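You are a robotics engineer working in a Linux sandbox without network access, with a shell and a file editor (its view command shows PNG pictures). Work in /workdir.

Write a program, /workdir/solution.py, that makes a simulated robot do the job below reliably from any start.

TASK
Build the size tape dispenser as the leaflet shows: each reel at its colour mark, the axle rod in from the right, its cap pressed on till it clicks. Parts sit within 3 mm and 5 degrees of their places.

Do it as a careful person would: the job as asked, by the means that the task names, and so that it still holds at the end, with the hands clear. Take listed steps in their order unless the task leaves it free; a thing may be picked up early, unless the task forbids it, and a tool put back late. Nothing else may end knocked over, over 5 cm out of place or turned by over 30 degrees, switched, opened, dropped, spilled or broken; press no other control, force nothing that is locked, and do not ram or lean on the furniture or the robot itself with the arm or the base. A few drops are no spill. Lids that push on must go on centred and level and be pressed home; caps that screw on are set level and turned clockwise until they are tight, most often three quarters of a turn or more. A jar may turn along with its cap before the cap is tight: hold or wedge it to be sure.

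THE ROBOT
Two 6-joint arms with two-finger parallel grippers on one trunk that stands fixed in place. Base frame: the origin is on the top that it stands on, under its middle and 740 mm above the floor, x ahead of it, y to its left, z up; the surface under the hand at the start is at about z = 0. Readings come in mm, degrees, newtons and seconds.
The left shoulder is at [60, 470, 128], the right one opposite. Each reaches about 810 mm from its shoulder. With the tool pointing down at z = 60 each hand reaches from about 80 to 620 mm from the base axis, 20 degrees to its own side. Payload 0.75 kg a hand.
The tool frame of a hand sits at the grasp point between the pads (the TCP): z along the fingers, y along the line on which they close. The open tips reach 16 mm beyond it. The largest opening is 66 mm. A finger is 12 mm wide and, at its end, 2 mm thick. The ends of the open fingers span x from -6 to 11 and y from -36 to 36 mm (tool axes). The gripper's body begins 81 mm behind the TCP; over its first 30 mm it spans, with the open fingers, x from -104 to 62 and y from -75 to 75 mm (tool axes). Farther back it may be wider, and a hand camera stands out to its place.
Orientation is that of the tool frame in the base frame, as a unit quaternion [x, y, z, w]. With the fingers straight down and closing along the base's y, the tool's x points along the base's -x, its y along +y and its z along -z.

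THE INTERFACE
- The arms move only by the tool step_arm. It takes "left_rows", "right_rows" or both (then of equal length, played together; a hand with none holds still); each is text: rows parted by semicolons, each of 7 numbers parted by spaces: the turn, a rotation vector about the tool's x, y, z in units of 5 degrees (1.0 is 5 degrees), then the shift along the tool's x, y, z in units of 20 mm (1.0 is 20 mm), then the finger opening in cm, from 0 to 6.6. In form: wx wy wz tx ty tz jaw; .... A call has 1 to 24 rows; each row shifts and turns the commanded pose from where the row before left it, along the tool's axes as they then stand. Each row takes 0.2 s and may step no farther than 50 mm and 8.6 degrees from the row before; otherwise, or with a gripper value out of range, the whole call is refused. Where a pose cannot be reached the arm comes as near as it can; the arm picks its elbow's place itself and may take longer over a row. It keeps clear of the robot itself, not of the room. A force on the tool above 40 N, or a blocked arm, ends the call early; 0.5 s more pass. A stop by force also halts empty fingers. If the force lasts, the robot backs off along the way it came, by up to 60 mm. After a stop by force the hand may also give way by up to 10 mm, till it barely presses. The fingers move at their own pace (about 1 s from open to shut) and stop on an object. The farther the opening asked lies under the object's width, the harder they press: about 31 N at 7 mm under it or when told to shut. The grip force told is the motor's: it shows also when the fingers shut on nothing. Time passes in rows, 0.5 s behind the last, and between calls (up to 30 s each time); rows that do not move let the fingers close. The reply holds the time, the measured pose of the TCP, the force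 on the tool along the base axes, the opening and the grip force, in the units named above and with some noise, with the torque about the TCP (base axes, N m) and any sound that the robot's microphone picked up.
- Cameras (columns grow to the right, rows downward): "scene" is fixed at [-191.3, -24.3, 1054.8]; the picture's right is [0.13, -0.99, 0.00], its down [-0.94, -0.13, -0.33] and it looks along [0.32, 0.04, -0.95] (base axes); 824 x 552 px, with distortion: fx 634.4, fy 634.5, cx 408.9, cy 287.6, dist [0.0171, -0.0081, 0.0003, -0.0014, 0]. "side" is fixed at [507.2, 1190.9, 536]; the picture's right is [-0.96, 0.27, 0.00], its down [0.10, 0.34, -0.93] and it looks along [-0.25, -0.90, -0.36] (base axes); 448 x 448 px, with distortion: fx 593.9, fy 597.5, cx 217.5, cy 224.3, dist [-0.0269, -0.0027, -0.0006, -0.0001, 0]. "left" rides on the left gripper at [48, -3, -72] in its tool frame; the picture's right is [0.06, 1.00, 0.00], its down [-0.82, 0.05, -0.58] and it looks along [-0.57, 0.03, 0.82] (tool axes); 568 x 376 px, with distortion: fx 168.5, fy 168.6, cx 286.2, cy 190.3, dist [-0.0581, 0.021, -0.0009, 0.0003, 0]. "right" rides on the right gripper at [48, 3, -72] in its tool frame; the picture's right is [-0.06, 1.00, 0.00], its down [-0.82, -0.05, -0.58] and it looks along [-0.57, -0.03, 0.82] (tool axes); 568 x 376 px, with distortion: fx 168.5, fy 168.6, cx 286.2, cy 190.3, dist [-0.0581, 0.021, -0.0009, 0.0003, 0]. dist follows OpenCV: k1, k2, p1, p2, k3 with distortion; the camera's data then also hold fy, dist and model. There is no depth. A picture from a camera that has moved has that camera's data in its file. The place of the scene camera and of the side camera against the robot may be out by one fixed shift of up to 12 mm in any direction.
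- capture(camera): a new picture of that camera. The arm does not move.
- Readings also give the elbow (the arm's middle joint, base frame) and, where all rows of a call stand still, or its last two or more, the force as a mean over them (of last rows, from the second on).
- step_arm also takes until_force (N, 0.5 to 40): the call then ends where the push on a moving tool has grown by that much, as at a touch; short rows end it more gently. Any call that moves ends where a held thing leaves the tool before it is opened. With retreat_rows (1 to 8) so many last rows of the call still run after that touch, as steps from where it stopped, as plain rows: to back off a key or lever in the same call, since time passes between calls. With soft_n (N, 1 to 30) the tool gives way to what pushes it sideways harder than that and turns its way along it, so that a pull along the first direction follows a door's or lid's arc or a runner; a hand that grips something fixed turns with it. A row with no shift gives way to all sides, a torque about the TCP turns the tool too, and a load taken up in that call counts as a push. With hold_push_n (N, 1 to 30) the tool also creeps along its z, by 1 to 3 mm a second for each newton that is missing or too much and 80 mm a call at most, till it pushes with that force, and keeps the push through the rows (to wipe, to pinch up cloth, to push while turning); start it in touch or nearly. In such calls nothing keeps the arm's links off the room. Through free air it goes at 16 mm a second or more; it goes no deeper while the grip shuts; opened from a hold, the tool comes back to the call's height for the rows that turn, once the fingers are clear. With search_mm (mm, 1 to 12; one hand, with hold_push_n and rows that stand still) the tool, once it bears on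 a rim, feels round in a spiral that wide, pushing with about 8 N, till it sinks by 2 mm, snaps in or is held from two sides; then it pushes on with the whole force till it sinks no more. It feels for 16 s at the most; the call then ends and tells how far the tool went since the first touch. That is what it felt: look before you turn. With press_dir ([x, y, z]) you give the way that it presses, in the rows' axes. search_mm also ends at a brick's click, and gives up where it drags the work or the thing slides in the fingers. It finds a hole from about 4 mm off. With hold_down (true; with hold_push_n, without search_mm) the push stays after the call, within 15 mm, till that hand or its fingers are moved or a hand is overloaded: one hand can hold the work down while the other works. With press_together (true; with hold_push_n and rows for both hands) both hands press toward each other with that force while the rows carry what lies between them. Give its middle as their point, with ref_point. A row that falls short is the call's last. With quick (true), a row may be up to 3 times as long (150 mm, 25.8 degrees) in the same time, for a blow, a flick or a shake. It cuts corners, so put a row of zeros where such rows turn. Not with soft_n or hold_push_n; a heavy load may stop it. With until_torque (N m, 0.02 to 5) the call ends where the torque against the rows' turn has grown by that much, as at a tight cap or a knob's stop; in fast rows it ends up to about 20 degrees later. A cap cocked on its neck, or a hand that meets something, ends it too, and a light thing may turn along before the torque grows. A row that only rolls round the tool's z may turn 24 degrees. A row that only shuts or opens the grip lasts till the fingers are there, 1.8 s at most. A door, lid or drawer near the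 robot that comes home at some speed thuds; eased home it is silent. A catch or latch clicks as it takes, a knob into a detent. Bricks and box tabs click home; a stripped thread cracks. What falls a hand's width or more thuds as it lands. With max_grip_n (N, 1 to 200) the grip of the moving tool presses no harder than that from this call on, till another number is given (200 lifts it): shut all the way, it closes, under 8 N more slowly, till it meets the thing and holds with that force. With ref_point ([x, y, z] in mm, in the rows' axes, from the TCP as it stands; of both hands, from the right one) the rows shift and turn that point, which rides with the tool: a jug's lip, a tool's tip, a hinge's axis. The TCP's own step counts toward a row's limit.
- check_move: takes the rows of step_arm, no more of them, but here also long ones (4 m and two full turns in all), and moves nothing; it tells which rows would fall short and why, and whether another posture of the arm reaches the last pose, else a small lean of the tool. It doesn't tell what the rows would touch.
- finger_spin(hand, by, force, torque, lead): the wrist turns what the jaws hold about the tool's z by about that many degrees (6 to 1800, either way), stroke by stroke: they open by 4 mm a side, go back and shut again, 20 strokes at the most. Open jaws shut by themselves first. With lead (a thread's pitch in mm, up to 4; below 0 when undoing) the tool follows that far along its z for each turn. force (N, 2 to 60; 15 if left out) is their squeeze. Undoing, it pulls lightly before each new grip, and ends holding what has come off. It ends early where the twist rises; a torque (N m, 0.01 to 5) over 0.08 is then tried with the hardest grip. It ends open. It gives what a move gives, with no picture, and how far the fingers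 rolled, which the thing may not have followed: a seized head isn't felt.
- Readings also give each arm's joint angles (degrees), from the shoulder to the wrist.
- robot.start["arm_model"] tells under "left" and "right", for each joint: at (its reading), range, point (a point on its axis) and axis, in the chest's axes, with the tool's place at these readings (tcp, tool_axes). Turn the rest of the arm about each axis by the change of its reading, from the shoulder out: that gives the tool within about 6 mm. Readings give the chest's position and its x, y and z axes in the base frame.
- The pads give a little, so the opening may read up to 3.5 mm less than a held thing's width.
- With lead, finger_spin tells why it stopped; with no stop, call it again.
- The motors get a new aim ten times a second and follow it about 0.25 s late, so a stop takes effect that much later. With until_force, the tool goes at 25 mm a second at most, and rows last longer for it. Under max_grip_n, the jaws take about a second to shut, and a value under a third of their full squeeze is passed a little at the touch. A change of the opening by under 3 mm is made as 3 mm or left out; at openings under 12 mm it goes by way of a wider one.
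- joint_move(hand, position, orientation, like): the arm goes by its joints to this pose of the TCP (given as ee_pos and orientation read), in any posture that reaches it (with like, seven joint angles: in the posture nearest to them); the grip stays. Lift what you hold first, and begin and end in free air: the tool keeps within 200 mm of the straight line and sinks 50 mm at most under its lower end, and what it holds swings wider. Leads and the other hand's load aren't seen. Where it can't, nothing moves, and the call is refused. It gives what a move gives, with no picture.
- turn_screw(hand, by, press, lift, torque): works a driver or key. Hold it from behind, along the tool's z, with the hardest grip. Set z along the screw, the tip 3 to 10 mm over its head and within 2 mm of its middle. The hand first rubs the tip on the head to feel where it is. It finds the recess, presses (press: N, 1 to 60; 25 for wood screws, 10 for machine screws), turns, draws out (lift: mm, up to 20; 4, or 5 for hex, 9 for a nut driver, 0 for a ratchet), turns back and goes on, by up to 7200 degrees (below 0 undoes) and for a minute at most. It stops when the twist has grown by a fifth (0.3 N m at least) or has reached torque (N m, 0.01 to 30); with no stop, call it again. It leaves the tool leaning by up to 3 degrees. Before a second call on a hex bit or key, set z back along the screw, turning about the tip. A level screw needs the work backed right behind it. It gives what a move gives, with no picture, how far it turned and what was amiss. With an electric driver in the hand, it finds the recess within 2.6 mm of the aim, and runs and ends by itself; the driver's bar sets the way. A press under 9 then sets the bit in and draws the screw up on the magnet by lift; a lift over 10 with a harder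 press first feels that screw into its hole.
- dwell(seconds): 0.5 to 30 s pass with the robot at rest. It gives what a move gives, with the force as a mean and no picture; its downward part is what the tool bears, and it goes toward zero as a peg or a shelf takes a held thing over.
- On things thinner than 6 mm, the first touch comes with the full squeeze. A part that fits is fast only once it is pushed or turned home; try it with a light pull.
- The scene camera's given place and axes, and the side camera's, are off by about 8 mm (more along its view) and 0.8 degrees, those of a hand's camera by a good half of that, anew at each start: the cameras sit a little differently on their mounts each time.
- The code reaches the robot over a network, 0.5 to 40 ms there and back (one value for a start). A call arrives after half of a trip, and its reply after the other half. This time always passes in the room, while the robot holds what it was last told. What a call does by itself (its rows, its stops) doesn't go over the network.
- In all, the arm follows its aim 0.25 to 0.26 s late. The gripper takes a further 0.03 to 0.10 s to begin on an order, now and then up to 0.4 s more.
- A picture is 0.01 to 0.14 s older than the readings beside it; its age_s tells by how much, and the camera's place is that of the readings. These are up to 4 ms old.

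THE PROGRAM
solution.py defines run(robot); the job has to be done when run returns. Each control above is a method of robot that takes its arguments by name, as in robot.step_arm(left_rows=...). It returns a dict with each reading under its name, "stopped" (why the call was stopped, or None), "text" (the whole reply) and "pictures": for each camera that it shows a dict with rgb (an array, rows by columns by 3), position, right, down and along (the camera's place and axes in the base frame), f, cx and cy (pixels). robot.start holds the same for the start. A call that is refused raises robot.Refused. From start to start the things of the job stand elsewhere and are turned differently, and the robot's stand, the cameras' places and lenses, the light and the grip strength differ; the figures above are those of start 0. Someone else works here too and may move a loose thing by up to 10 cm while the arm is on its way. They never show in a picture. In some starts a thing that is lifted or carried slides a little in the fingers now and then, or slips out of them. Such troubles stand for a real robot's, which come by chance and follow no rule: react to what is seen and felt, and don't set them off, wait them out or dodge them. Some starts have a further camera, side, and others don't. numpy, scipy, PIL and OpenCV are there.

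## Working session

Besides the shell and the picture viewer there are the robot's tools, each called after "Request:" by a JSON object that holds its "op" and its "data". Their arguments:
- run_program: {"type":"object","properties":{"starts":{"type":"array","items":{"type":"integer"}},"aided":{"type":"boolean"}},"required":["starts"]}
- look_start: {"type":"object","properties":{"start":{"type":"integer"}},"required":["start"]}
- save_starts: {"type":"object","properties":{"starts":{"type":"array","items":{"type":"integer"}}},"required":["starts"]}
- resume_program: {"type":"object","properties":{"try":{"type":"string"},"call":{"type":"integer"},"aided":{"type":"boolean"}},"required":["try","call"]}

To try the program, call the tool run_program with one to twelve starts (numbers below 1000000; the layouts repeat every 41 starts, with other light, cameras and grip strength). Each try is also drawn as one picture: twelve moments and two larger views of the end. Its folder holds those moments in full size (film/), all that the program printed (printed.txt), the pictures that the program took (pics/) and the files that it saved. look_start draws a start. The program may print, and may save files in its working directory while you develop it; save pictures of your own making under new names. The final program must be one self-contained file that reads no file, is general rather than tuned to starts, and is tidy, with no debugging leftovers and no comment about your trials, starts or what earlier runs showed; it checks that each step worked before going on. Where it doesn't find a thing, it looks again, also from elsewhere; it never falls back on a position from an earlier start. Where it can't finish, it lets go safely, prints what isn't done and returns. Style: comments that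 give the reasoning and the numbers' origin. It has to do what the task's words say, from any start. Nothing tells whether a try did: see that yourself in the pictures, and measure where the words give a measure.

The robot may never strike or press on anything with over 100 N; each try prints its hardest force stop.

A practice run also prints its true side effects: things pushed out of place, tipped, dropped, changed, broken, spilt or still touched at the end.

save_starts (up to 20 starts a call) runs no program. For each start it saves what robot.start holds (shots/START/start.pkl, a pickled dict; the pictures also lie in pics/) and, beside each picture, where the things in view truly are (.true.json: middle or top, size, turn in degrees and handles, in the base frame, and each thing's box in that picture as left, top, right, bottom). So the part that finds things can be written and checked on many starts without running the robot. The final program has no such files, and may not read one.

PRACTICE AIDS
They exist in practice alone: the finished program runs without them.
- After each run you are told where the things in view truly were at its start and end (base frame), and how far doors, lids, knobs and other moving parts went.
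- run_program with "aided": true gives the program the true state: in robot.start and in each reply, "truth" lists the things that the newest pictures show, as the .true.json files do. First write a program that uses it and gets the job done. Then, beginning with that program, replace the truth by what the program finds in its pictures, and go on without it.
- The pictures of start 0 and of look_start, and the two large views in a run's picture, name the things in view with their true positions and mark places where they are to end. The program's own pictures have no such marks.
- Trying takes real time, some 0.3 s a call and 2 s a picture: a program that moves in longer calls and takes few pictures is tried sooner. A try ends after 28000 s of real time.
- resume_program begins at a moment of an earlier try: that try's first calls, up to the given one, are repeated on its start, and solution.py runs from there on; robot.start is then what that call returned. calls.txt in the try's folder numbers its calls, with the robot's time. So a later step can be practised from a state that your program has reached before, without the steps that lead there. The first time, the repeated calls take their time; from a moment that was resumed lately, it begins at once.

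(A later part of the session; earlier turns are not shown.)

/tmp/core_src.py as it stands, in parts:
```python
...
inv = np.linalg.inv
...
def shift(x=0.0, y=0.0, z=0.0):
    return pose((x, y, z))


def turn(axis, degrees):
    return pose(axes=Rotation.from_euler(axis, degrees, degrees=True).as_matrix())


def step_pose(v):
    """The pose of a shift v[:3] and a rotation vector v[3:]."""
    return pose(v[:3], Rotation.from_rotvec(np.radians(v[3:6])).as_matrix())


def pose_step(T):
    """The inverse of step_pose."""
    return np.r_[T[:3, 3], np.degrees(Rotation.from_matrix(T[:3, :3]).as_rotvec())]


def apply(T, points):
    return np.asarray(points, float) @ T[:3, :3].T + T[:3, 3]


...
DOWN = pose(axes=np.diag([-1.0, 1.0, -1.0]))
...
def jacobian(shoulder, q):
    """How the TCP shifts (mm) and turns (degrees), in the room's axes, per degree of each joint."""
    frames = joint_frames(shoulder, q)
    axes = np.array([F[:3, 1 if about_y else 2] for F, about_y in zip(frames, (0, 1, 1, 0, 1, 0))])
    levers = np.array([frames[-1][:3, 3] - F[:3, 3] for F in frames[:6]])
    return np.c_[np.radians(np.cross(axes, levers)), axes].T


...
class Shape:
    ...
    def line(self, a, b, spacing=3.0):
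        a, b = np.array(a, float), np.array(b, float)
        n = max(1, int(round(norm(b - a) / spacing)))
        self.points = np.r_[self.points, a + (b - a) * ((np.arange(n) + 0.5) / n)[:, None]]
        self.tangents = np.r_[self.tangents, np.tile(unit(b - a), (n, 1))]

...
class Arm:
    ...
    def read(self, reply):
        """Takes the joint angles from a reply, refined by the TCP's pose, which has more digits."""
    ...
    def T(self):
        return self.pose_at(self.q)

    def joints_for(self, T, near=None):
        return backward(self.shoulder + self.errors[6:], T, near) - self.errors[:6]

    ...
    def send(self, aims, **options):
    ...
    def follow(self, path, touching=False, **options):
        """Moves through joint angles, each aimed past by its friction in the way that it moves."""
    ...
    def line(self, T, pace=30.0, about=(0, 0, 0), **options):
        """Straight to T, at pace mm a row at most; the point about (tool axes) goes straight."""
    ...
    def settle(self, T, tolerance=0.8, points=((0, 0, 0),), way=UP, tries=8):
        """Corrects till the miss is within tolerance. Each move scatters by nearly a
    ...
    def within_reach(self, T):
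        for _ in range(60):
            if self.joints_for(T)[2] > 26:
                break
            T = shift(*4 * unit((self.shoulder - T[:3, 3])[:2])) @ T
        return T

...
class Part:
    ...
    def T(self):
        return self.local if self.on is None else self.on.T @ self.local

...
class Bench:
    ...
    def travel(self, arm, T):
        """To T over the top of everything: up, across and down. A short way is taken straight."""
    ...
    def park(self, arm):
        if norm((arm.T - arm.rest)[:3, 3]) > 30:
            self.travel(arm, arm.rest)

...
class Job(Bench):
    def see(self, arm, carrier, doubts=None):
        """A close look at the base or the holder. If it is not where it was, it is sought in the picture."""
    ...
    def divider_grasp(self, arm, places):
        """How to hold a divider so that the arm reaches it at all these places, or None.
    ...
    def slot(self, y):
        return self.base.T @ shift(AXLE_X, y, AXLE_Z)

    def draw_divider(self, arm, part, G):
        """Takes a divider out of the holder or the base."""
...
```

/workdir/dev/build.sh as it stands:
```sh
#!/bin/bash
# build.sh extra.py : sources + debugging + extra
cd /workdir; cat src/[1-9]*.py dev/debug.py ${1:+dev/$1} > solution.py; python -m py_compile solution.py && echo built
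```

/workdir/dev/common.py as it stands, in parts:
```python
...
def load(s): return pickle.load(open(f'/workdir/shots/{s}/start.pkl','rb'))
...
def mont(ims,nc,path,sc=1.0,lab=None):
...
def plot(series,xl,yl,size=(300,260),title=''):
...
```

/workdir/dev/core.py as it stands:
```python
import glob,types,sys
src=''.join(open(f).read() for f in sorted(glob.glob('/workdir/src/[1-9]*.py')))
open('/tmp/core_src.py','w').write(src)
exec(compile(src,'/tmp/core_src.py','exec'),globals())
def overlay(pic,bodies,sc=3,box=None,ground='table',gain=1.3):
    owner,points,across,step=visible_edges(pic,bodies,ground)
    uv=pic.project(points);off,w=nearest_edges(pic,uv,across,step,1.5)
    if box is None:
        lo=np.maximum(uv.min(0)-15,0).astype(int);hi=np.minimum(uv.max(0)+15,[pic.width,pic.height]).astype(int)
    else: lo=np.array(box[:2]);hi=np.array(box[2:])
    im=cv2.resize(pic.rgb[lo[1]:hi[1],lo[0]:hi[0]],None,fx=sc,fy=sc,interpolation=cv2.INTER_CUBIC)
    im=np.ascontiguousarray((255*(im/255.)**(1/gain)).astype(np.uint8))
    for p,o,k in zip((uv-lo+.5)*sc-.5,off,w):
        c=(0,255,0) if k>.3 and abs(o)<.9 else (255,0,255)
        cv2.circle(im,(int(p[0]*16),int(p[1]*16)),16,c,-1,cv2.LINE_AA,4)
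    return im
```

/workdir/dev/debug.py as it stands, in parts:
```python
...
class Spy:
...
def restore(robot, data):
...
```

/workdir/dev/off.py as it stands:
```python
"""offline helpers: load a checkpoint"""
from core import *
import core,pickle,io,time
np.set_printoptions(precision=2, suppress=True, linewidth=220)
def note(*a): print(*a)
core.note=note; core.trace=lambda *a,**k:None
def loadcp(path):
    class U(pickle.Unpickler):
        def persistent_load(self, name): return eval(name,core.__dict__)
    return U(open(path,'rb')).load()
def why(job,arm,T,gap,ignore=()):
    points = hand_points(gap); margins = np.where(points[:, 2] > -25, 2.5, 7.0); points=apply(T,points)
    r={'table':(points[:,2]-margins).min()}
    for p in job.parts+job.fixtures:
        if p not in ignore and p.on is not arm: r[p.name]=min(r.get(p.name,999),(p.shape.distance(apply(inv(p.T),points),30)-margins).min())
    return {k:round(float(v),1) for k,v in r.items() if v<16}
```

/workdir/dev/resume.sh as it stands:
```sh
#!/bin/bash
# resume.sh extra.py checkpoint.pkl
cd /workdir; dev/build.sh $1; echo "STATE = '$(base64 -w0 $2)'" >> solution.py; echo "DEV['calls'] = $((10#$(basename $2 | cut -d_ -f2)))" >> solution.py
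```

```bash
cd /workdir && sed -n '/checkpoint survey/,$p' runs/014_start3/printed.txt | cut -c1-170; ls runs/014_start3; grep -h "miss\|down" runs/013_start3/printed.txt
```

```text
[56 101s] checkpoint survey
[60 110s]   #17 holder+divider HOLDER 116/0.67 DIVIDER 83/0.86 DIVIDER 164/0.89 DIVIDER 145/0.87 DIVIDER 94/1.00 DIVIDER 64/1.00
[65 116s] took divider 5.10
[72 125s]   #18 base+divider BASE 535/0.84 DIVIDER 73/0.16
[72 125s] off 3.17 [-1.25 -0.32 25.61 -0.03 -0.21 -0.28]
[75 127s]   #19 base+divider BASE 531/0.85 DIVIDER 67/0.18
[75 127s] off 1.59 [ 1.25  0.61 18.31  0.29  0.02 -0.2 ]
[83 134s] miss 0.95 [ 0.75 -0.26 10.81 -0.02 -0.12 -0.07] [ 0.76 -0.8  10.66 -0.23 -0.31 -0.21]
[86 136s]   #20 base+divider BASE 535/0.84 DIVIDER 72/0.12
[86 136s] off 0.60 [-0.26 -0.17 17.47 -0.14 -0.07  0.09]
[94 143s] miss 0.76 [-0.41 -0.64 10.98 -0.28  0.01 -0.03] [-0.38 -0.46  7.97 -0.27  0.07 -0.02]
[97 145s]   #21 base+divider BASE 540/0.83 DIVIDER 65/0.25
[97 145s] off 1.82 [ 0.24  1.21 20.15  0.31  0.11  0.32]
[101 148s] miss 0.51 [ 0.71  0.66 11.02 -0.19 -0.23 -0.22] [-0.15 -0.11  8.91 -0.43 -0.15 -0.52]
[104 150s]   #22 base+divider BASE 533/0.86 DIVIDER 74/0.16
[104 150s] off 2.10 [-0.38  0.42 23.41 -0.1   0.02 -0.31]
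[110 155s] miss 0.90 [ 0.32 -2.76 12.1  -0.21 -0.2  -0.13] [ 0.97 -3.54 12.07 -0.74 -0.65 -0.24]
[113 157s]   #23 base+divider BASE 533/0.83 DIVIDER 74/0.12
[113 157s] off 2.07 [-1.08 -0.35 14.29  0.24 -0.04 -0.47]
[117 161s] miss 0.95 [ 0.55 -0.2  10.55 -0.03 -0.23 -0.03] [-0.2  -0.2   4.14  0.26 -0.05 -0.05]
[118 162s] down [-0.05 -0.13  0.14 -0.05 -0.34 -0.03] [  5.2 -20.2   3.6]
[123 166s]   #24 base+divider BASE 544/0.86 DIVIDER 112/0.51
[123 166s] seated [-0.03  0.01 -0.61 -0.21  0.12  0.04] [1.45 0.42 1.71 0.75 1.57 0.24]
[123 166s] checkpoint div
[127 172s]   #25 holder+divider HOLDER 247/0.79 DIVIDER 142/1.00 DIVIDER 181/0.91 DIVIDER 173/0.87 DIVIDER 138/0.94
[134 180s] took divider 5.10
[141 189s]   #26 base+divider BASE 584/0.84 DIVIDER 155/0.81 DIVIDER 106/0.26
[141 189s] off 2.62 [ 0.01 -0.36 24.73  0.64  0.33  0.14]
[144 192s]   #27 base+divider BASE 596/0.81 DIVIDER 141/0.75 DIVIDER 100/0.24
[144 192s] off 1.67 [ 0.79  0.76 15.64 -0.04 -0.16  0.19]
[151 198s] miss 0.51 [-0.05 -0.88  8.25 -0.15 -0.14 -0.23] [ 0.31 -0.87  4.69 -0.26 -0.06 -0.36]
[152 198s] down [ 0.91 -0.69  0.29 -0.38 -0.08 -0.28] [ 2.  -5.9  7.1]
[157 202s]   #28 base+divider BASE 544/0.82 DIVIDER 140/0.74 DIVIDER 133/0.68
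[157 202s] seated [-0.23  0.31 -0.    1.11  0.84 -0.06] [1.32 0.27 1.52 0.41 1.48 0.24]
[157 202s] checkpoint div
[162 209s]   #29 holder+divider HOLDER 399/0.84 DIVIDER 116/1.00 DIVIDER 173/0.90 DIVIDER 199/0.76
[166 214s] took divider 5.10
[173 222s]   #30 base+divider BASE 568/0.78 DIVIDER 176/0.74 DIVIDER 142/0.63 DIVIDER 87/0.33
[173 222s] off 5.52 [ 1.1  -2.36 30.27 -0.02 -0.22 -0.07]
[179 227s]   #31 base+divider BASE 549/0.83 DIVIDER 150/0.63 DIVIDER 123/0.62 DIVIDER 90/0.29
[179 227s] off 1.34 [-0.89 -0.19 16.06  0.24 -0.02 -0.26]
[184 232s] miss 1.08 [-0.02 -0.1  10.99  0.03  0.06 -0.22] [ 0.13 -0.52  7.8  -0.16 -0.03 -0.36]
[187 234s]   #32 base+divider BASE 571/0.82 DIVIDER 141/0.61 DIVIDER 120/0.62 DIVIDER 83/0.41
[187 234s] off 3.53 [-2.04  0.93 14.18  0.74  0.82 -0.28]
[190 237s]   #33 base+divider BASE 532/0.83 DIVIDER 162/0.67 DIVIDER 134/0.62 DIVIDER 89/0.37
[190 237s] off 1.15 [ 0.19 -0.82 19.05 -0.21 -0.26  0.13]
[197 244s] miss 0.77 [ 0.11  0.06 11.09 -0.08  0.06 -0.09] [-0.9  -0.6   8.76 -0.11 -0.02 -0.14]
[200 245s]   #34 base+divider BASE 552/0.80 DIVIDER 154/0.62 DIVIDER 126/0.66 DIVIDER 81/0.41
[200 245s] off 2.37 [-0.16  1.61 16.06  0.57 -0.48  0.24]
[204 250s] miss 0.96 [ 0.59  2.27 11.97 -0.03  0.    0.15] [ 0.8  -0.03 10.87 -0.48 -0.15  0.25]
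[207 252s]   #35 base+divider BASE 546/0.82 DIVIDER 157/0.62 DIVIDER 130/0.66 DIVIDER 85/0.33
[207 252s] off 1.25 [ 0.33  0.78 16.57  0.    0.05  0.17]
[218 261s] miss 6.11 [-0.05 -1.48  6.45  0.23  0.05  0.09] [-0.14 -1.58  6.47 -0.   -0.12 -0.08]
[219 262s] down [-0.14 -1.82  1.48 -0.37 -0.18 -0.17] [ 3.3 -7.6  8.2]
[224 266s]   #36 base+divider BASE 579/0.80 DIVIDER 176/0.80 DIVIDER 136/0.68 DIVIDER 67/0.82
[224 266s] seated [ 0.12  0.06 -0.16 -0.08  0.21 -0.16] [1.26 0.43 1.93 0.84 1.57 0.26]
[224 266s] checkpoint div
[228 272s]   #37 holder+divider HOLDER 446/0.89 DIVIDER 94/0.80 DIVIDER 185/0.84
[233 278s] took divider 5.10
[240 286s]   #38 base+divider BASE 409/0.73 DIVIDER 128/0.74 DIVIDER 164/0.84 DIVIDER 145/0.61 DIVIDER 92/0.37
[240 286s] off 5.41 [ 1.76 -1.28 30.56  0.02 -0.19  0.02]
[243 289s]   #39 base+divider BASE 385/0.76 DIVIDER 79/0.91 DIVIDER 140/0.81 DIVIDER 132/0.58 DIVIDER 89/0.33
[243 289s] off 0.87 [ 0.65  0.4  17.44 -0.    0.04 -0.06]
[248 295s] miss 0.89 [ 0.4  -2.01 11.93 -0.33 -0.41 -0.24] [ 0.85 -2.93 11.98 -0.64 -0.72 -0.04]
[251 297s]   #40 base+divider BASE 424/0.79 DIVIDER 61/0.90 DIVIDER 124/0.74 DIVIDER 118/0.59 DIVIDER 89/0.31
[251 297s] off 2.48 [-1.76  0.17 15.07  0.5   0.28 -0.15]
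[258 304s] miss 0.86 [ 0.05 -2.31 12.18 -0.74 -0.26  0.06] [ 0.57 -2.79 11.84 -0.87 -0.42  0.03]
[261 306s]   #41 base+divider BASE 394/0.78 DIVIDER 67/0.94 DIVIDER 131/0.80 DIVIDER 124/0.54 DIVIDER 90/0.31
[261 306s] off 1.50 [-0.37  0.41 15.16  0.02  0.12 -0.1 ]
[266 312s] miss 0.95 [ 0.61  1.22 12.03 -0.26 -0.19  0.03] [ 0.75  0.28 10.26 -0.47 -0.3   0.16]
[269 314s]   #42 base+divider BASE 409/0.76 DIVIDER 67/0.94 DIVIDER 133/0.82 DIVIDER 124/0.56 DIVIDER 80/0.41
[269 314s] off 2.37 [-1.38  1.44 16.38  0.1   0.31 -0.09]
[280 324s] miss 2.36 [ 1.24 -3.25 16.27 -0.64 -0.57 -0.17] [ 1.45 -4.23 15.08 -0.92 -0.75 -0.43]
[283 326s]   #43 base+divider BASE 413/0.75 DIVIDER 22/0.91 DIVIDER 99/0.75 DIVIDER 107/0.51 DIVIDER 85/0.27
[283 326s] off 6.05 [-1.02  1.86  6.43  1.24  0.99 -0.09]
[289 332s]   #44 base+divider BASE 419/0.79 DIVIDER 87/0.91 DIVIDER 140/0.80 DIVIDER 126/0.55 DIVIDER 96/0.24
[289 332s] off 1.98 [-1.73 -0.26 19.07 -0.34  0.23  0.03]
[295 338s] miss 0.44 [ 0.61 -1.62 10.67 -0.28 -0.08  0.08] [ 0.44 -1.77  7.78 -0.26 -0.14 -0.01]
[296 339s] TROUBLE the divider does not enter its slot
calls.txt
cp_0056_survey.pkl
cp_0123_div.pkl
cp_0157_div.pkl
cp_0224_div.pkl
film
film.png
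pics
printed.txt
solution.py
tr
[79 139s] miss 0.76 [ 0.3   0.22 12.91 -0.01 -0.04 -0.21] [-0.19 -0.    9.18  0.24 -0.05 -0.22]
[80 140s] down [-0.07 -0.93  2.56  0.09 -0.07 -0.35] [-0.4 -2.2  3.2]
[113 176s] miss 0.51 [-0.49 -0.03  7.49 -0.09  0.03 -0.3 ] [-0.34 -0.38  7.57 -0.22 -0.03 -0.13]
[114 177s] down [-0.47 -1.02  1.37 -0.41 -0.26 -0.27] [  4.2 -13.1  10.4]
[142 210s] miss 0.99 [ 0.66 -0.44 12.67 -0.09 -0.15 -0.22] [ 0.57 -1.01 11.68 -0.27 -0.18 -0.17]
[150 218s] miss 0.66 [-0.29  1.08 13.05  0.16  0.13  0.14] [ 0.31 -0.15 10.05 -0.22 -0.03  0.14]
[156 224s] miss 0.76 [ 0.21  0.64 13.58 -0.27 -0.1   0.09] [-0.22  0.63  9.3  -0.43 -0.12 -0.02]
[157 225s] down [ 0.18 -0.32  5.32 -0.62 -0.24 -0.05] [ 0.9 -1.8  3.5]
[184 258s] miss 0.55 [-0.57  0.17 10.08 -0.13 -0.03 -0.08] [-0.51  0.09  7.36  0.01  0.06 -0.06]
[185 259s] down [-0.11 -0.2   1.88 -0.28 -0.09  0.2 ] [-1.2  4.3  6.2]
[213 295s] miss 0.68 [-0.06  0.27 11.23 -0.23 -0.18  0.41] [ 0.28  0.78  7.55  0.01 -0.19  0.25]
[214 296s] down [ 0.47  0.26 -1.19 -0.11  0.13  0.29] [ 1.4 -1.5  4.3]
```

```bash
cd /workdir && cat > dev/exp6.py <<'E'
def run(robot):
    robot=Spy(robot)
    job=restore(robot,STATE);arm=job.left;part=job.dividers[3];y=42
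    G=job.divider_grasp(arm,[part.T,job.slot(y)])
    job.draw_divider(arm,part,G)
    def goal(height,dx=0,dy=0,lean=0):
        return job.slot(y)@shift(dx,dy,height-40)@turn('x',-lean)@shift(z=40)@inv(part.local)
    def foot(): return pose_step(inv(job.slot(y)@shift(z=-40))@part.T@shift(z=-40))
    job.travel(arm,arm.within_reach(goal(30)))
    feet = apply(part.local, [(-50, 0, -40), (50, 0, -40)])
    for mode,dx,dy in [('s',0,2),('s',0,-2),('s',2,0),('s',-2,1),('s',0,0),('l',0,0),('l',0,1.5),('l',0,-1.5),('l',1.5,0),('l',-1.5,0),('l',0,0)]:
        arm.line(goal(20))
        b0=job.base.T
        body = job.see(arm, job.base, {part: (2, 0.3, 1.5, 0.4, 1.5, 0.4)})[part]
        note('== base moved',pose_step(inv(b0)@job.base.T),'hold',pose_step(inv(part.T)@body.T))
        if mode=='s':
            arm.settle(goal(15,dx,dy),1.0,feet); note(mode,dx,dy,'start',foot())
            arm.send([arm.aim]*2,hold_push_n=8,search_mm=4,press_dir=list(-arm.T[2,:3]))
            note('end',foot(),arm.force); print(arm.reply['text'][-420:])
            arm.aim=arm.q.copy()
        else:
            arm.settle(goal(16,dx,dy-2,10),1.0,feet); note(mode,dx,dy,'start',foot())
            arm.line(goal(6,dx,dy-2,10),4,touching=True); note('down',foot(),arm.force)
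            arm.line(goal(6,dx,dy+2,10),2,touching=True); note('slid',foot(),arm.force)
            arm.line(goal(3,dx,dy,0),6,touching=True); note('up',foot(),arm.force)
            arm.line(goal(-3,0,0,0),4,touching=True); note('home',foot(),arm.force)
        arm.line(shift(z=14)@arm.T,4,touching=True)
E
dev/resume.sh exp6.py runs/014_start3/cp_0224_div.pkl; sed -n 222,226p runs/014_start3/calls.txt | cut -c1-150
```

```text
built
222 265.7 s step_arm
223 266.7 s dwell
224 266.7 s capture
225 270.9 s step_arm
226 271.6 s step_arm
```

Request:
{"op": "resume_program", "data": {"try": "014_start3", "call": 224, "aided": true}}

```text
start 3: the program crashed; ended at 354 s after 36 calls; force stops 0; side effects: tr wall1 is still touched; picture: runs/015_start3/film.png
truly, at the start (base frame, mm): tape dispenser base middle [337.0, 0.0, 14.0], turned -90.0 degrees; plywood divider middle [327.0, 364.0, 43.0], turned -90.0 degrees; plywood divider middle [327.0, 322.0, 43.0], turned -90.0 degrees; plywood divider middle [327.0, 280.0, 43.0], turned -90.0 degrees; plywood divider middle [327.0, 238.0, 43.0], turned -90.0 degrees; plywood divider middle [327.0, 196.0, 43.0], turned -90.0 degrees; size tape reel middle [359.0, -280.0, 20.0], turned -90.0 degrees; size tape reel middle [292.0, -162.0, 20.0], turned 57.0 degrees; size tape reel middle [399.0, -186.0, 20.0], turned -173.0 degrees; size tape reel middle [275.0, -280.0, 20.0], turned 30.0 degrees; axle rod middle [347.0, -415.0, 26.0], turned -90.0 degrees; guide roller middle [347.0, -339.0, 26.0], turned -90.0 degrees; guide roller middle [347.0, -377.0, 26.0], turned -90.0 degrees; end cap middle [546.0, -251.0, 10.0], turned -94.0 degrees; tape dispenser leaflet middle [581.0, 9.0,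 133.0], turned -88.0 degrees; reel board middle [347.0, -300.0, 13.0], turned -90.0 degrees
truly, at the end (base frame, mm): tape dispenser base middle [332.0, 5.0, 14.0], turned -90.0 degrees; plywood divider middle [320.0, 377.0, 43.0], turned -90.0 degrees; plywood divider middle [334.0, 45.0, 60.0], turned -90.0 degrees; plywood divider middle [337.0, 5.0, 48.0], turned -90.0 degrees; plywood divider middle [337.0, -37.0, 48.0], turned -90.0 degrees; plywood divider middle [337.0, -79.0, 48.0], turned -90.0 degrees; size tape reel middle [359.0, -280.0, 20.0], turned -90.0 degrees; size tape reel middle [292.0, -162.0, 20.0], turned 57.0 degrees; size tape reel middle [399.0, -186.0, 20.0], turned -173.0 degrees; size tape reel middle [275.0, -280.0, 20.0], turned 30.0 degrees; axle rod middle [347.0, -415.0, 26.0], turned -90.0 degrees; guide roller middle [347.0, -339.0, 26.0], turned -90.0 degrees; guide roller middle [347.0, -377.0, 26.0], turned -90.0 degrees; end cap middle [546.0, -251.0, 10.0], turned -94.0 degrees; hemmed pair of shorts middle [332.0, -576.0, 32.0], its own corners (two of the hem, then the upper outer ends) [[317.0, -557.0, 1.0], [319.0, -639.0, 1.0], [383.0, -635.0, 3.0], [384.0, -515.0, 2.0]], the middle of its top edge [394.0, -573.0, 2.0], 16% lying open; tape dispenser leaflet middle [581.0, 9.0, 133.0], turned -88.0 degrees
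 [-16.2, -462.0, 423.8]
left joints allow a turn about the tool's z of: [240.0, -110.0]
the left tool went since the first touch: [0.3, 0.8, -0.7]
chest position: [0.1, 0.0, 127.8]
chest axes: [[1.0, 0.0, 0.0002], [0.0, 1.0, 0.0], [-0.0002, 0.0, 1.0]]
[247 309s]   #3 base+divider BASE 357/0.75 DIVIDER 15/1.00 DIVIDER 99/0.76 DIVIDER 106/0.50 DIVIDER 76/0.26
[247 309s] == base moved [-1.56  5.11 -0.09 -0.1  -0.02 -0.08] hold [-0.14  0.21  0.12 -0.2   0.13 -0.3 ]
[250 313s] s 0 -2 start [ 0.06 -2.45 15.5  -0.16  0.04  0.17]
[251 331s]    reply step_arm {'the left tool went since the first touch': [-2.4, 0.2, -1.6]}
[251 331s] end [ 1.49 -4.65 10.1  -1.56 -2.45  0.2 ] [-0.8  9.8 10.9]
4, 0.07, 0.02]
right_moment: [0.0, 0.0, -0.01]
right_finger_gap: 65.9
right_grip_force: 0.2
right_joint angles: [-5.7, -25.6, 0.0, 119.1, -0.2, 87.1, -5.2]
right_elbow: [-16.2, -462.0, 423.8]
left joints allow a turn about the tool's z of: [240.0, -100.0]
the left tool went since the first touch: [-2.4, 0.2, -1.6]
chest position: [0.1, 0.0, 127.8]
chest axes: [[1.0, 0.0, 0.0001], [0.0, 1.0, 0.0], [-0.0001, 0.0, 1.0]]
[255 335s]   #4 base+divider BASE 552/0.78 DIVIDER 67/0.69 DIVIDER 104/0.76 DIVIDER 100/0.43 DIVIDER 86/0.30
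[255 335s] == base moved [ 0.09 -0.32  0.07 -0.08 -0.25  0.05] hold [-0.79 -0.14 -0.05  0.22  0.47  0.14]
[259 339s] s 2 0 start [ 1.79  0.67 14.69  0.03  0.18 -0.02]
[260 354s]    reply step_arm {'stopped': 'stopped in row 2 (left hand): it sank and bears again, or is held from two sides; the commanded pose is now the measured one', 'the left tool went since the first touch': [-4.7, 1.7, -6.3], 'stopped in row 2 (left hand)': 'it sank and bears again, or is held from two sides; the commanded pose is now the measured one'}
Traceback (most recent call last):
  File "solution.py", line 1611, in run
    arm.send([arm.aim]*2,hold_push_n=8,search_mm=4,press_dir=list(-arm.T[2,:3]))
    ~~~~~~~~^^^^^^^^^^^^^^^^^^^^^^^^^^^^^^^^^^^^^^^^^^^^^^^^^^^^^^^^^^^^^^^^^^^^
  File "solution.py", line 849, in send
    raise Stopped('the %s arm was stopped: %s' % (self.side, self.reply['stopped']))
<run_path>.Stopped: the left arm was stopped: stopped in row 2 (left hand): it sank and bears again, or is held from two sides; the commanded pose is now the measured one
```

```bash
cd /workdir && grep -v "^right\|^left\|^chest\|^the left" runs/015_start3/printed.txt | head -20 | cut -c1-200; sed -i "s/\[('s',0,2),('s',0,-2),('s',2,0),('s',-2,1),('s',0,0),/[/" dev/exp6.py; dev/resume.sh exp6.py runs/014_start3/cp_0224_div.pkl
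```

```text
[228 271s]   #1 holder+divider HOLDER 439/0.88 DIVIDER 90/0.80 DIVIDER 186/0.88
[233 276s] took divider 5.10
[241 285s]   #2 base+divider BASE 365/0.76 DIVIDER 77/0.95 DIVIDER 146/0.82 DIVIDER 135/0.59 DIVIDER 88/0.36
[241 285s] == base moved [-0.24  0.1   0.09 -0.02 -0.08 -0.07] hold [ 0.12 -0.05 -0.07  0.06 -0.12  0.09]
[242 288s] s 0 2 start [-0.72  1.47 15.58  0.06  0.29  0.1 ]
[243 306s]    reply step_arm {'the left tool went since the first touch': [0.3, 0.8, -0.7]}
[243 306s] end [ 1.63 -1.67 -0.24 -2.   -0.99 -2.68] [-0.4 -5.7 14.3]
0.0, 0.0, 0.06]
[247 309s]   #3 base+divider BASE 357/0.75 DIVIDER 15/1.00 DIVIDER 99/0.76 DIVIDER 106/0.50 DIVIDER 76/0.26
[247 309s] == base moved [-1.56  5.11 -0.09 -0.1  -0.02 -0.08] hold [-0.14  0.21  0.12 -0.2   0.13 -0.3 ]
[250 313s] s 0 -2 start [ 0.06 -2.45 15.5  -0.16  0.04  0.17]
[251 331s]    reply step_arm {'the left tool went since the first touch': [-2.4, 0.2, -1.6]}
[251 331s] end [ 1.49 -4.65 10.1  -1.56 -2.45  0.2 ] [-0.8  9.8 10.9]
4, 0.07, 0.02]
[255 335s]   #4 base+divider BASE 552/0.78 DIVIDER 67/0.69 DIVIDER 104/0.76 DIVIDER 100/0.43 DIVIDER 86/0.30
[255 335s] == base moved [ 0.09 -0.32  0.07 -0.08 -0.25  0.05] hold [-0.79 -0.14 -0.05  0.22  0.47  0.14]
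[259 339s] s 2 0 start [ 1.79  0.67 14.69  0.03  0.18 -0.02]
[260 354s]    reply step_arm {'stopped': 'stopped in row 2 (left hand): it sank and bears again, or is held from two sides; the commanded pose is now the measured one', 'the left tool went since the f
Traceback (most recent call last):
built
```

Request:
{"op": "resume_program", "data": {"try": "014_start3", "call": 224, "aided": true}}

```text
start 3: the program ran to its end; ended at 367 s after 82 calls; force stops 0; side effects: tr wall1 is still touched; picture: runs/016_start3/film.png
truly, at the start (base frame, mm): tape dispenser base middle [337.0, 0.0, 14.0], turned -90.0 degrees; plywood divider middle [327.0, 364.0, 43.0], turned -90.0 degrees; plywood divider middle [327.0, 322.0, 43.0], turned -90.0 degrees; plywood divider middle [327.0, 280.0, 43.0], turned -90.0 degrees; plywood divider middle [327.0, 238.0, 43.0], turned -90.0 degrees; plywood divider middle [327.0, 196.0, 43.0], turned -90.0 degrees; size tape reel middle [359.0, -280.0, 20.0], turned -90.0 degrees; size tape reel middle [292.0, -162.0, 20.0], turned 57.0 degrees; size tape reel middle [399.0, -186.0, 20.0], turned -173.0 degrees; size tape reel middle [275.0, -280.0, 20.0], turned 30.0 degrees; axle rod middle [347.0, -415.0, 26.0], turned -90.0 degrees; guide roller middle [347.0, -339.0, 26.0], turned -90.0 degrees; guide roller middle [347.0, -377.0, 26.0], turned -90.0 degrees; end cap middle [546.0, -251.0, 10.0], turned -94.0 degrees; tape dispenser leaflet middle [581.0, 9.0, 133.0], turned -88.0 degrees; reel board middle [347.0, -300.0, 13.0], turned -90.0 degrees
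truly, at the end (base frame, mm): tape dispenser base middle [334.0, 1.0, 14.0], turned -90.0 degrees; plywood divider middle [321.0, 375.0, 43.0], turned -91.0 degrees; plywood divider middle [340.0, 41.0, 71.0], turned -89.0 degrees; plywood divider middle [338.0, 1.0, 48.0], turned -90.0 degrees; plywood divider middle [338.0, -41.0, 48.0], turned -90.0 degrees; plywood divider middle [338.0, -83.0, 48.0], turned -90.0 degrees; size tape reel middle [359.0, -280.0, 20.0], turned -90.0 degrees; size tape reel middle [292.0, -162.0, 20.0], turned 57.0 degrees; size tape reel middle [399.0, -186.0, 20.0], turned -173.0 degrees; size tape reel middle [275.0, -280.0, 20.0], turned 30.0 degrees; axle rod middle [347.0, -415.0, 26.0], turned -90.0 degrees; guide roller middle [347.0, -339.0, 26.0], turned -90.0 degrees; guide roller middle [347.0, -377.0, 26.0], turned -90.0 degrees; end cap middle [546.0, -251.0, 10.0], turned -94.0 degrees; hemmed pair of shorts middle [332.0, -576.0, 32.0], its own corners (two of the hem, then the upper outer ends) [[317.0, -557.0, 1.0], [319.0, -639.0, 1.0], [383.0, -635.0, 3.0], [384.0, -515.0, 2.0]], the middle of its top edge [394.0, -573.0, 2.0], 16% lying open; tape dispenser leaflet middle [581.0, 9.0, 133.0], turned -88.0 degrees
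12.03 -10.72  -0.82  -0.46] [  5.6 -10.4   2.4]
[258 307s] up [-0.22 -0.32  6.14 -0.19 -0.43 -0.26] [-5.8 10.8 -0.7]
[259 309s] home [ 0.53 -0.79  0.37 -0.04 -0.45 -0.14] [-2.6  2.8  1.5]
[263 312s]   #4 base+divider BASE 394/0.77 DIVIDER 86/0.90 DIVIDER 143/0.78 DIVIDER 124/0.57 DIVIDER 92/0.33
[263 312s] == base moved [-0.13  0.2  -0.15 -0.03  0.09  0.06] hold [-0.22 -0.    0.1   0.01  0.39  0.07]
[266 316s] l 0 -1.50 start [  0.7   -4.02  17.34 -10.24  -0.31   0.02]
[267 317s] down [  1.21  -5.8   17.15 -10.87  -0.76  -0.46] [ 0.5 -0.1 13.3]
[268 319s] slid [  1.46  -5.24  17.   -11.33  -0.8   -0.32] [ 2.5 -4.4 12.3]
[269 321s] up [ 1.71 -5.2  17.27 -1.2  -0.94 -0.41] [-4.8 10.6 10.6]
[270 323s] home [ 2.41 -6.58 17.24 -1.77 -1.31 -0.59] [-1.9  2.7 17.8]
[274 326s]   #5 base+divider BASE 405/0.79 DIVIDER 103/0.86 DIVIDER 146/0.83 DIVIDER 127/0.57 DIVIDER 100/0.30
[274 326s] == base moved [ 0.02  0.01 -0.03  0.09 -0.02 -0.03] hold [-0.43 -0.28  0.22  0.23  0.93  0.42]
[276 330s] l 1.50 0 start [  1.34  -1.42  15.05 -10.25   0.16   0.08]
[277 331s] down [  1.67  -1.47  10.26 -10.07  -0.41   0.01] [0.1 2.1 3.2]
[278 332s] slid [  0.69  -0.4    7.14 -10.03  -0.4   -0.31] [  5.4 -11.    1.8]
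[279 334s] up [ 1.    0.55  6.43 -0.11 -0.12  0.29] [-4.9 11.7 -1.7]
[280 335s] home [ 1.37 -0.06  1.71 -0.25 -0.34 -0.01] [ 2.8 -1.2  3.6]
[284 338s]   #6 base+divider BASE 399/0.75 DIVIDER 84/0.89 DIVIDER 141/0.82 DIVIDER 128/0.62 DIVIDER 88/0.30
[284 338s] == base moved [-0.05  0.83 -0.07 -0.04  0.02  0.14] hold [-0.39 -0.06  0.19  0.07  0.78  0.1 ]
[288 343s] l -1.50 0 start [ -1.53  -2.85  17.5  -10.13   0.12  -0.02]
[289 344s] down [  0.35  -6.52  17.19 -10.85  -0.7   -0.31] [-0.6 -1.3 14.2]
[290 346s] slid [  0.91  -6.07  17.22 -11.63  -1.1   -0.57] [ 1.4 -3.9 11.4]
[291 349s] up [ 2.24 -5.48 17.32 -1.38 -1.14 -0.49] [-5.3 10.8  9.2]
[292 350s] home [ 2.72 -7.18 17.11 -1.73 -1.34 -0.42] [-2.2  0.4 19.7]
[296 353s]   #7 base+divider BASE 382/0.79 DIVIDER 105/0.84 DIVIDER 148/0.81 DIVIDER 134/0.59 DIVIDER 95/0.36
[296 353s] == base moved [-0.27 -0.41  0.09 -0.03  0.04 -0.07] hold [-0.62 -0.24  0.29  0.18  1.13  0.37]
[301 359s] l 0 0 start [-0.72 -1.44 16.85 -9.85  0.09  0.1 ]
[302 360s] down [  2.13  -3.4   12.18 -10.5   -0.7   -0.06] [-0.9 -0.6  7.7]
[303 362s] slid [  1.94  -3.44  11.58 -10.81  -0.86  -0.44] [ 2.  -7.6  6.8]
[304 364s] up [ 2.27 -1.8  11.22 -0.74 -0.84 -0.32] [-6.1 11.7  2.1]
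[305 365s] home [ 2.6  -2.99 10.94 -0.92 -1.1  -0.38] [ 0.5 -2.1 14.8]
```

```bash
cd /workdir && cut -c1-150 runs/016_start3/printed.txt | head -30
```

```text
[228 271s]   #1 holder+divider HOLDER 450/0.88 DIVIDER 86/0.69 DIVIDER 184/0.85
[232 276s] took divider 5.10
[240 285s]   #2 base+divider BASE 374/0.79 DIVIDER 79/0.96 DIVIDER 147/0.84 DIVIDER 136/0.56 DIVIDER 88/0.33
[240 285s] == base moved [-0.37 -0.23  0.19 -0.01 -0.05 -0.09] hold [-0.1  -0.07  0.07  0.09  0.07  0.14]
[242 288s] l 0 0 start [  0.37  -1.27  16.07 -10.02   0.01   0.18]
[243 289s] down [ -0.81  -3.    12.06 -10.72   0.07  -0.03] [ 1.4 -1.6  3.9]
[244 291s] slid [ -0.75  -2.68  11.61 -10.91  -0.08  -0.17] [ 0.6 -3.9  3.8]
[245 293s] up [-0.41  0.16  6.53 -0.59  0.06  0.  ] [-4.8 12.  -1.1]
[246 294s] home [ 0.55 -0.82  3.03 -0.57 -0.15 -0.17] [ 1.3 -0.7  4.6]
[250 297s]   #3 base+divider BASE 413/0.77 DIVIDER 88/0.86 DIVIDER 141/0.81 DIVIDER 128/0.57 DIVIDER 82/0.37
[250 297s] == base moved [ 0.25  0.21 -0.03  0.07 -0.09  0.04] hold [ 0.16 -0.04  0.02  0.12 -0.54  0.15]
[255 303s] l 0 1.50 start [ -0.01  -1.42  16.85 -10.2   -0.1   -0.2 ]
[256 304s] down [  1.83  -3.44  12.11 -10.55  -0.46  -0.15] [ 2.6 -2.7  6.5]
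[257 305s] slid [  1.86  -1.72  12.03 -10.72  -0.82  -0.46] [  5.6 -10.4   2.4]
[258 307s] up [-0.22 -0.32  6.14 -0.19 -0.43 -0.26] [-5.8 10.8 -0.7]
[259 309s] home [ 0.53 -0.79  0.37 -0.04 -0.45 -0.14] [-2.6  2.8  1.5]
[263 312s]   #4 base+divider BASE 394/0.77 DIVIDER 86/0.90 DIVIDER 143/0.78 DIVIDER 124/0.57 DIVIDER 92/0.33
[263 312s] == base moved [-0.13  0.2  -0.15 -0.03  0.09  0.06] hold [-0.22 -0.    0.1   0.01  0.39  0.07]
[266 316s] l 0 -1.50 start [  0.7   -4.02  17.34 -10.24  -0.31   0.02]
[267 317s] down [  1.21  -5.8   17.15 -10.87  -0.76  -0.46] [ 0.5 -0.1 13.3]
[268 319s] slid [  1.46  -5.24  17.   -11.33  -0.8   -0.32] [ 2.5 -4.4 12.3]
[269 321s] up [ 1.71 -5.2  17.27 -1.2  -0.94 -0.41] [-4.8 10.6 10.6]
[270 323s] home [ 2.41 -6.58 17.24 -1.77 -1.31 -0.59] [-1.9  2.7 17.8]
[274 326s]   #5 base+divider BASE 405/0.79 DIVIDER 103/0.86 DIVIDER 146/0.83 DIVIDER 127/0.57 DIVIDER 100/0.30
[274 326s] == base moved [ 0.02  0.01 -0.03  0.09 -0.02 -0.03] hold [-0.43 -0.28  0.22  0.23  0.93  0.42]
[276 330s] l 1.50 0 start [  1.34  -1.42  15.05 -10.25   0.16   0.08]
[277 331s] down [  1.67  -1.47  10.26 -10.07  -0.41   0.01] [0.1 2.1 3.2]
[278 332s] slid [  0.69  -0.4    7.14 -10.03  -0.4   -0.31] [  5.4 -11.    1.8]
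[279 334s] up [ 1.    0.55  6.43 -0.11 -0.12  0.29] [-4.9 11.7 -1.7]
[280 335s] home [ 1.37 -0.06  1.71 -0.25 -0.34 -0.01] [ 2.8 -1.2  3.6]
```

```bash
cd /workdir && cat > dev/exp7.py <<'E'
def run(robot):
    robot=Spy(robot)
    job=restore(robot,STATE);log=[]
    rng=np.random.default_rng(0)
    def rec(arm,tag):
        r1=arm.reply
        arm.read(robot.dwell(seconds=2))
        log.append((arm.side,tag,arm.aim.copy(),arm.q.copy(),np.r_[arm.force,arm.reply[arm.side+'_moment']],np.r_[r1[arm.side+'_ft_force'],r1[arm.side+'_moment']]))
    for arm,places in ((job.left,[(190,120,0),(200,300,25)]),(job.right,[(160,-60,0),(180,-300,-20)])):
        for x,y,lean in places:
            T=shift(x,y,16)@turn('z',20)@turn('x',lean)@DOWN
            arm.jaw=0
            job.travel(arm,shift(z=30)@T)
            for i in range(8):
                arm.line(shift(*rng.uniform(-12,12,3))@shift(z=30)@T@step_pose(np.r_[0,0,0,rng.uniform(-4,4,3)]));rec(arm,'free')
            arm.line(shift(z=12)@T);arm.line(shift(z=6)@T);rec(arm,'free')
            for d in [(0,0,-4),(0,0,-9),(0,0,-14),(4,0,-14),(-4,0,-14),(0,4,-14),(0,-4,-14),(0,0,-9),(0,0,-4)]:
                try: arm.follow([arm.joints_for(shift(*d)@T)],touching=True)
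                except Stopped as e: note(e)
                rec(arm,'press')
            arm.line(shift(z=30)@T)
        job.park(arm)
    pickle.dump(log,open('log.pkl','wb'))
E
dev/resume.sh exp7.py runs/014_start3/cp_0056_survey.pkl
```

```text
built
```

Request:
{"op": "resume_program", "data": {"try": "014_start3", "call": 56, "aided": true}}

```text
start 3: the program ran to its end; ended at 372 s after 166 calls; force stops 13, the hardest at 57 N; side effects: none; picture: runs/017_start3/film.png
truly, at the start (base frame, mm): tape dispenser base middle [337.0, 0.0, 14.0], turned -90.0 degrees; plywood divider middle [327.0, 364.0, 43.0], turned -90.0 degrees; plywood divider middle [327.0, 322.0, 43.0], turned -90.0 degrees; plywood divider middle [327.0, 280.0, 43.0], turned -90.0 degrees; plywood divider middle [327.0, 238.0, 43.0], turned -90.0 degrees; plywood divider middle [327.0, 196.0, 43.0], turned -90.0 degrees; size tape reel middle [359.0, -280.0, 20.0], turned -90.0 degrees; size tape reel middle [292.0, -162.0, 20.0], turned 57.0 degrees; size tape reel middle [399.0, -186.0, 20.0], turned -173.0 degrees; size tape reel middle [275.0, -280.0, 20.0], turned 30.0 degrees; axle rod middle [347.0, -415.0, 26.0], turned -90.0 degrees; guide roller middle [347.0, -339.0, 26.0], turned -90.0 degrees; guide roller middle [347.0, -377.0, 26.0], turned -90.0 degrees; end cap middle [546.0, -251.0, 10.0], turned -94.0 degrees; tape dispenser leaflet middle [581.0, 9.0, 133.0], turned -88.0 degrees; reel board middle [347.0, -300.0, 13.0], turned -90.0 degrees
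truly, at the end (base frame, mm): tape dispenser base middle [337.0, 0.0, 14.0], turned -90.0 degrees; plywood divider middle [327.0, 364.0, 43.0], turned -90.0 degrees; plywood divider middle [327.0, 322.0, 43.0], turned -90.0 degrees; plywood divider middle [327.0, 280.0, 43.0], turned -90.0 degrees; plywood divider middle [327.0, 238.0, 43.0], turned -90.0 degrees; plywood divider middle [327.0, 196.0, 43.0], turned -90.0 degrees; size tape reel middle [359.0, -280.0, 20.0], turned -90.0 degrees; size tape reel middle [292.0, -162.0, 20.0], turned 57.0 degrees; size tape reel middle [399.0, -186.0, 20.0], turned -173.0 degrees; size tape reel middle [275.0, -280.0, 20.0], turned 30.0 degrees; axle rod middle [347.0, -415.0, 26.0], turned -90.0 degrees; guide roller middle [347.0, -339.0, 26.0], turned -90.0 degrees; guide roller middle [347.0, -377.0, 26.0], turned -90.0 degrees; end cap middle [546.0, -251.0, 10.0], turned -94.0 degrees; hemmed pair of shorts middle [332.0, -576.0, 32.0], its own corners (two of the hem, then the upper outer ends) [[317.0, -557.0, 1.0], [319.0, -639.0, 1.0], [383.0, -635.0, 3.0], [384.0, -515.0, 2.0]], the middle of its top edge [394.0, -573.0, 2.0], 16% lying open; teal t-shirt middle [380.0, 585.0, 32.0], its own corners (two of the hem, then the upper outer ends) [[301.0, 580.0, 1.0], [373.0, 588.0, 1.0], [429.0, 486.0, 1.0], [325.0, 661.0, 1.0]], the middle of its top edge [464.0, 562.0, 5.0], 20% lying open
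w the measured one
[211 353s]    reply dwell {'stops so far': '10, the hardest at 57 N'}
[212 354s]    reply step_arm {'stopped': 'stopped in row 1 (right hand): the force on the tool passed its limit at 46 N (the readings are from after the stop); the commanded pose is now the measured one', 'stops so far': '11, the hardest at 57 N', 'stopped in row 1 (right hand)': 'the force on the tool passed its limit at 46 N (the readings are from after the stop); the commanded pose is now the measured one'}
[212 354s] the right arm was stopped: stopped in row 1 (right hand): the force on the tool passed its limit at 46 N (the readings are from after the stop); the commanded pose is now the measured one
[213 356s]    reply dwell {'stops so far': '11, the hardest at 57 N'}
[214 357s]    reply step_arm {'stopped': 'stopped in row 1 (right hand): the force on the tool passed its limit at 47 N (the readings are from after the stop); the commanded pose is now the measured one', 'stops so far': '12, the hardest at 57 N', 'stopped in row 1 (right hand)': 'the force on the tool passed its limit at 47 N (the readings are from after the stop); the commanded pose is now the measured one'}
[214 357s] the right arm was stopped: stopped in row 1 (right hand): the force on the tool passed its limit at 47 N (the readings are from after the stop); the commanded pose is now the measured one
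[215 360s]    reply dwell {'stops so far': '12, the hardest at 57 N'}
[216 361s]    reply step_arm {'stopped': 'stopped in row 1 (right hand): the force on the tool passed its limit at 40 N (the readings are from after the stop); the commanded pose is now the measured one', 'stops so far': '13, the hardest at 57 N', 'stopped in row 1 (right hand)': 'the force on the tool passed its limit at 40 N (the readings are from after the stop); the commanded pose is now the measured one'}
[216 361s] the right arm was stopped: stopped in row 1 (right hand): the force on the tool passed its limit at 40 N (the readings are from after the stop); the commanded pose is now the measured one
[217 363s]    reply dwell {'stops so far': '13, the hardest at 57 N'}
[218 364s]    reply step_arm {'stops so far': '13, the hardest at 57 N'}
[219 367s]    reply dwell {'stops so far': '13, the hardest at 57 N'}
[220 368s]    reply step_arm {'stops so far': '13, the hardest at 57 N'}
[221 369s]    reply step_arm {'stops so far': '13, the hardest at 57 N'}
[222 371s]    reply step_arm {'stops so far': '13, the hardest at 57 N'}
```

```bash
cd /workdir/dev && cat > t2.py <<'E'
from off import *
from common import plot,mont
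log=pickle.load(open('../runs/017_start3/log.pkl','rb'))
R=[]
for side,tag,aim,q,W,W1 in log:
    sh=np.array([60,470*(1 if side=='left' else -1),128.])
    J=jacobian(sh,q) # mm/deg, deg/deg
    Jm=np.r_[J[:3]/1000*180/np.pi,J[3:]]
    R.append((side,tag,aim-q,-Jm.T@W,-Jm.T@W1))
for r,l in list(zip(R,log))[:20]: print(r[1],r[2],r[3],l[4][:3])
ims=[]
for j in range(6):
    s=[([r[2][j] for r in R if r[0]==sd and r[1]==t],[r[3][j] for r in R if r[0]==sd and r[1]==t]) for sd in('left','right') for t in ('free','press')]
    m=max(abs(r[3][j]) for r in R);mx=max(abs(r[2][j]) for r in R)
    ims.append(plot(s,(-mx,mx),(-m,m),(400,340),'j%d'%j))
    x=np.array([r[2][j] for r in R]);y=np.array([r[3][j] for r in R]);k=x@y/(x@x);print(j,k,y@y/(x@y),np.std(y-k*x),np.std([r[3][j]-r[4][j] for r in R]))
mont(ims,3,'a.png')
E
python t2.py
```

```text
free [ 0.28  0.15 -0.07  0.02 -0.11  0.11] [ 0.1  -0.38 -2.21 -0.02 -1.32  0.03] [-2.5  5.9  0.7]
free [ 0.26 -0.22  0.22 -0.    0.02 -0.18] [ 0.05  0.31  2.93 -0.08  1.65 -0.12] [ 3.3 -8.2 -0.9]
free [ 0.    0.19 -0.26  0.09 -0.03 -0.12] [ 0.28 -0.38 -2.84  0.13 -1.64  0.05] [-3.9  7.9  0.4]
free [-0.24  0.29  0.32 -0.1   0.   -0.12] [ 0.28  0.79  0.75  0.14  0.11 -0.05] [-0.3 -1.   2. ]
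free [ 0.26 -0.21  0.24  0.02 -0.09  0.1 ] [0.24 0.1  2.8  0.08 1.67 0.02] [ 2.5 -8.7 -1.2]
free [-0.2   0.04 -0.28 -0.21 -0.04 -0.12] [-0.51 -0.46 -2.64 -0.16 -1.46 -0.01] [-1.4  7.6  0.4]
free [ 0.23 -0.3  -0.31  0.   -0.11  0.1 ] [ 0.21 -1.79 -1.11  0.11  0.14  0.06] [-0.6 -0.5 -5.1]
free [-0.3   0.32  0.3  -0.01  0.15 -0.22] [-0.26  1.26  1.22 -0.18  0.18 -0.05] [ 1.2 -0.9  3.3]
free [-0.26  0.31  0.3  -0.11 -0.07 -0.23] [-0.39  1.57  1.19 -0.25  0.16 -0.09] [ 1.4 -0.1  3.9]
press [-0.28  0.92  0.66 -0.09 -1.21 -0.21] [-0.57  5.41  2.67 -0.21 -0.72 -0.06] [ 0.9  2.4 15.9]
press [-0.28  1.63  0.78 -0.1  -1.87 -0.14] [-0.63  8.7   3.43 -0.17 -1.67 -0.08] [-0.3  6.3 26.3]
press [-0.27  2.31  0.9  -0.12 -2.53  0.26] [-0.59 12.13  4.43 -0.17 -2.54 -0.12] [-1.5  9.6 37. ]
press [ 0.75  2.52  0.57  0.11 -2.41  0.49] [ 0.97 11.19  1.43  0.57 -3.84  0.12] [-8.8 15.5 36.1]
press [-0.72  2.21  1.1  -0.24 -2.47 -0.37] [-1.52 11.8   4.38 -0.68 -2.44 -0.24] [ 1.3 10.1 36. ]
press [ 0.45  2.09  1.27 -0.03 -2.1   0.38] [ 0.38 11.06  4.75  0.3  -1.81  0.06] [-3.4  5.8 33.1]
press [ 0.01  0.01 -0.02  0.   -0.01  0.  ] [ 0.16  0.15  0.78  0.04  0.36 -0.01] [ 0.4 -2.3  0. ]
press [ 0.2   1.79  0.49  0.09 -1.05 -0.01] [ 0.27  7.84  3.72  0.19 -1.08  0.04] [-2.   3.  23.1]
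press [-0.25  1.18 -0.59  0.25 -0.18 -0.4 ] [-0.18  2.41 -0.9  -0.08 -1.49 -0.01] [-2.2  7.5  8.6]
free [ 0.23 -0.33  0.34  0.01  0.08 -0.22] [ 0.42 -0.    1.87  0.06  1.28 -0.1 ] [ 2.4 -5.3 -2.3]
free [-0.23 -0.34  0.35  0.08  0.21 -0.23] [-0.   -0.    2.22 -0.15  1.33 -0.02] [ 4.2 -5.6 -2.1]
0 1.117970157324968 1.919438506851365 0.2696829510464484 0.19690452673415051
1 4.352106779484988 4.628000774174674 1.142980455394385 0.33322057463127935
2 4.682518816417065 5.973421622212235 1.1673336779982273 0.44469941691266973
3 0.7609377369621919 2.9352836811241243 0.18956551488573511 0.14661135704914852
4 1.4294975854284895 2.4541323684580827 1.0307965504175032 0.20705640696334227
5 0.19119762467880344 0.6851250922313564 0.07026709529169876 0.0527395475608876
```

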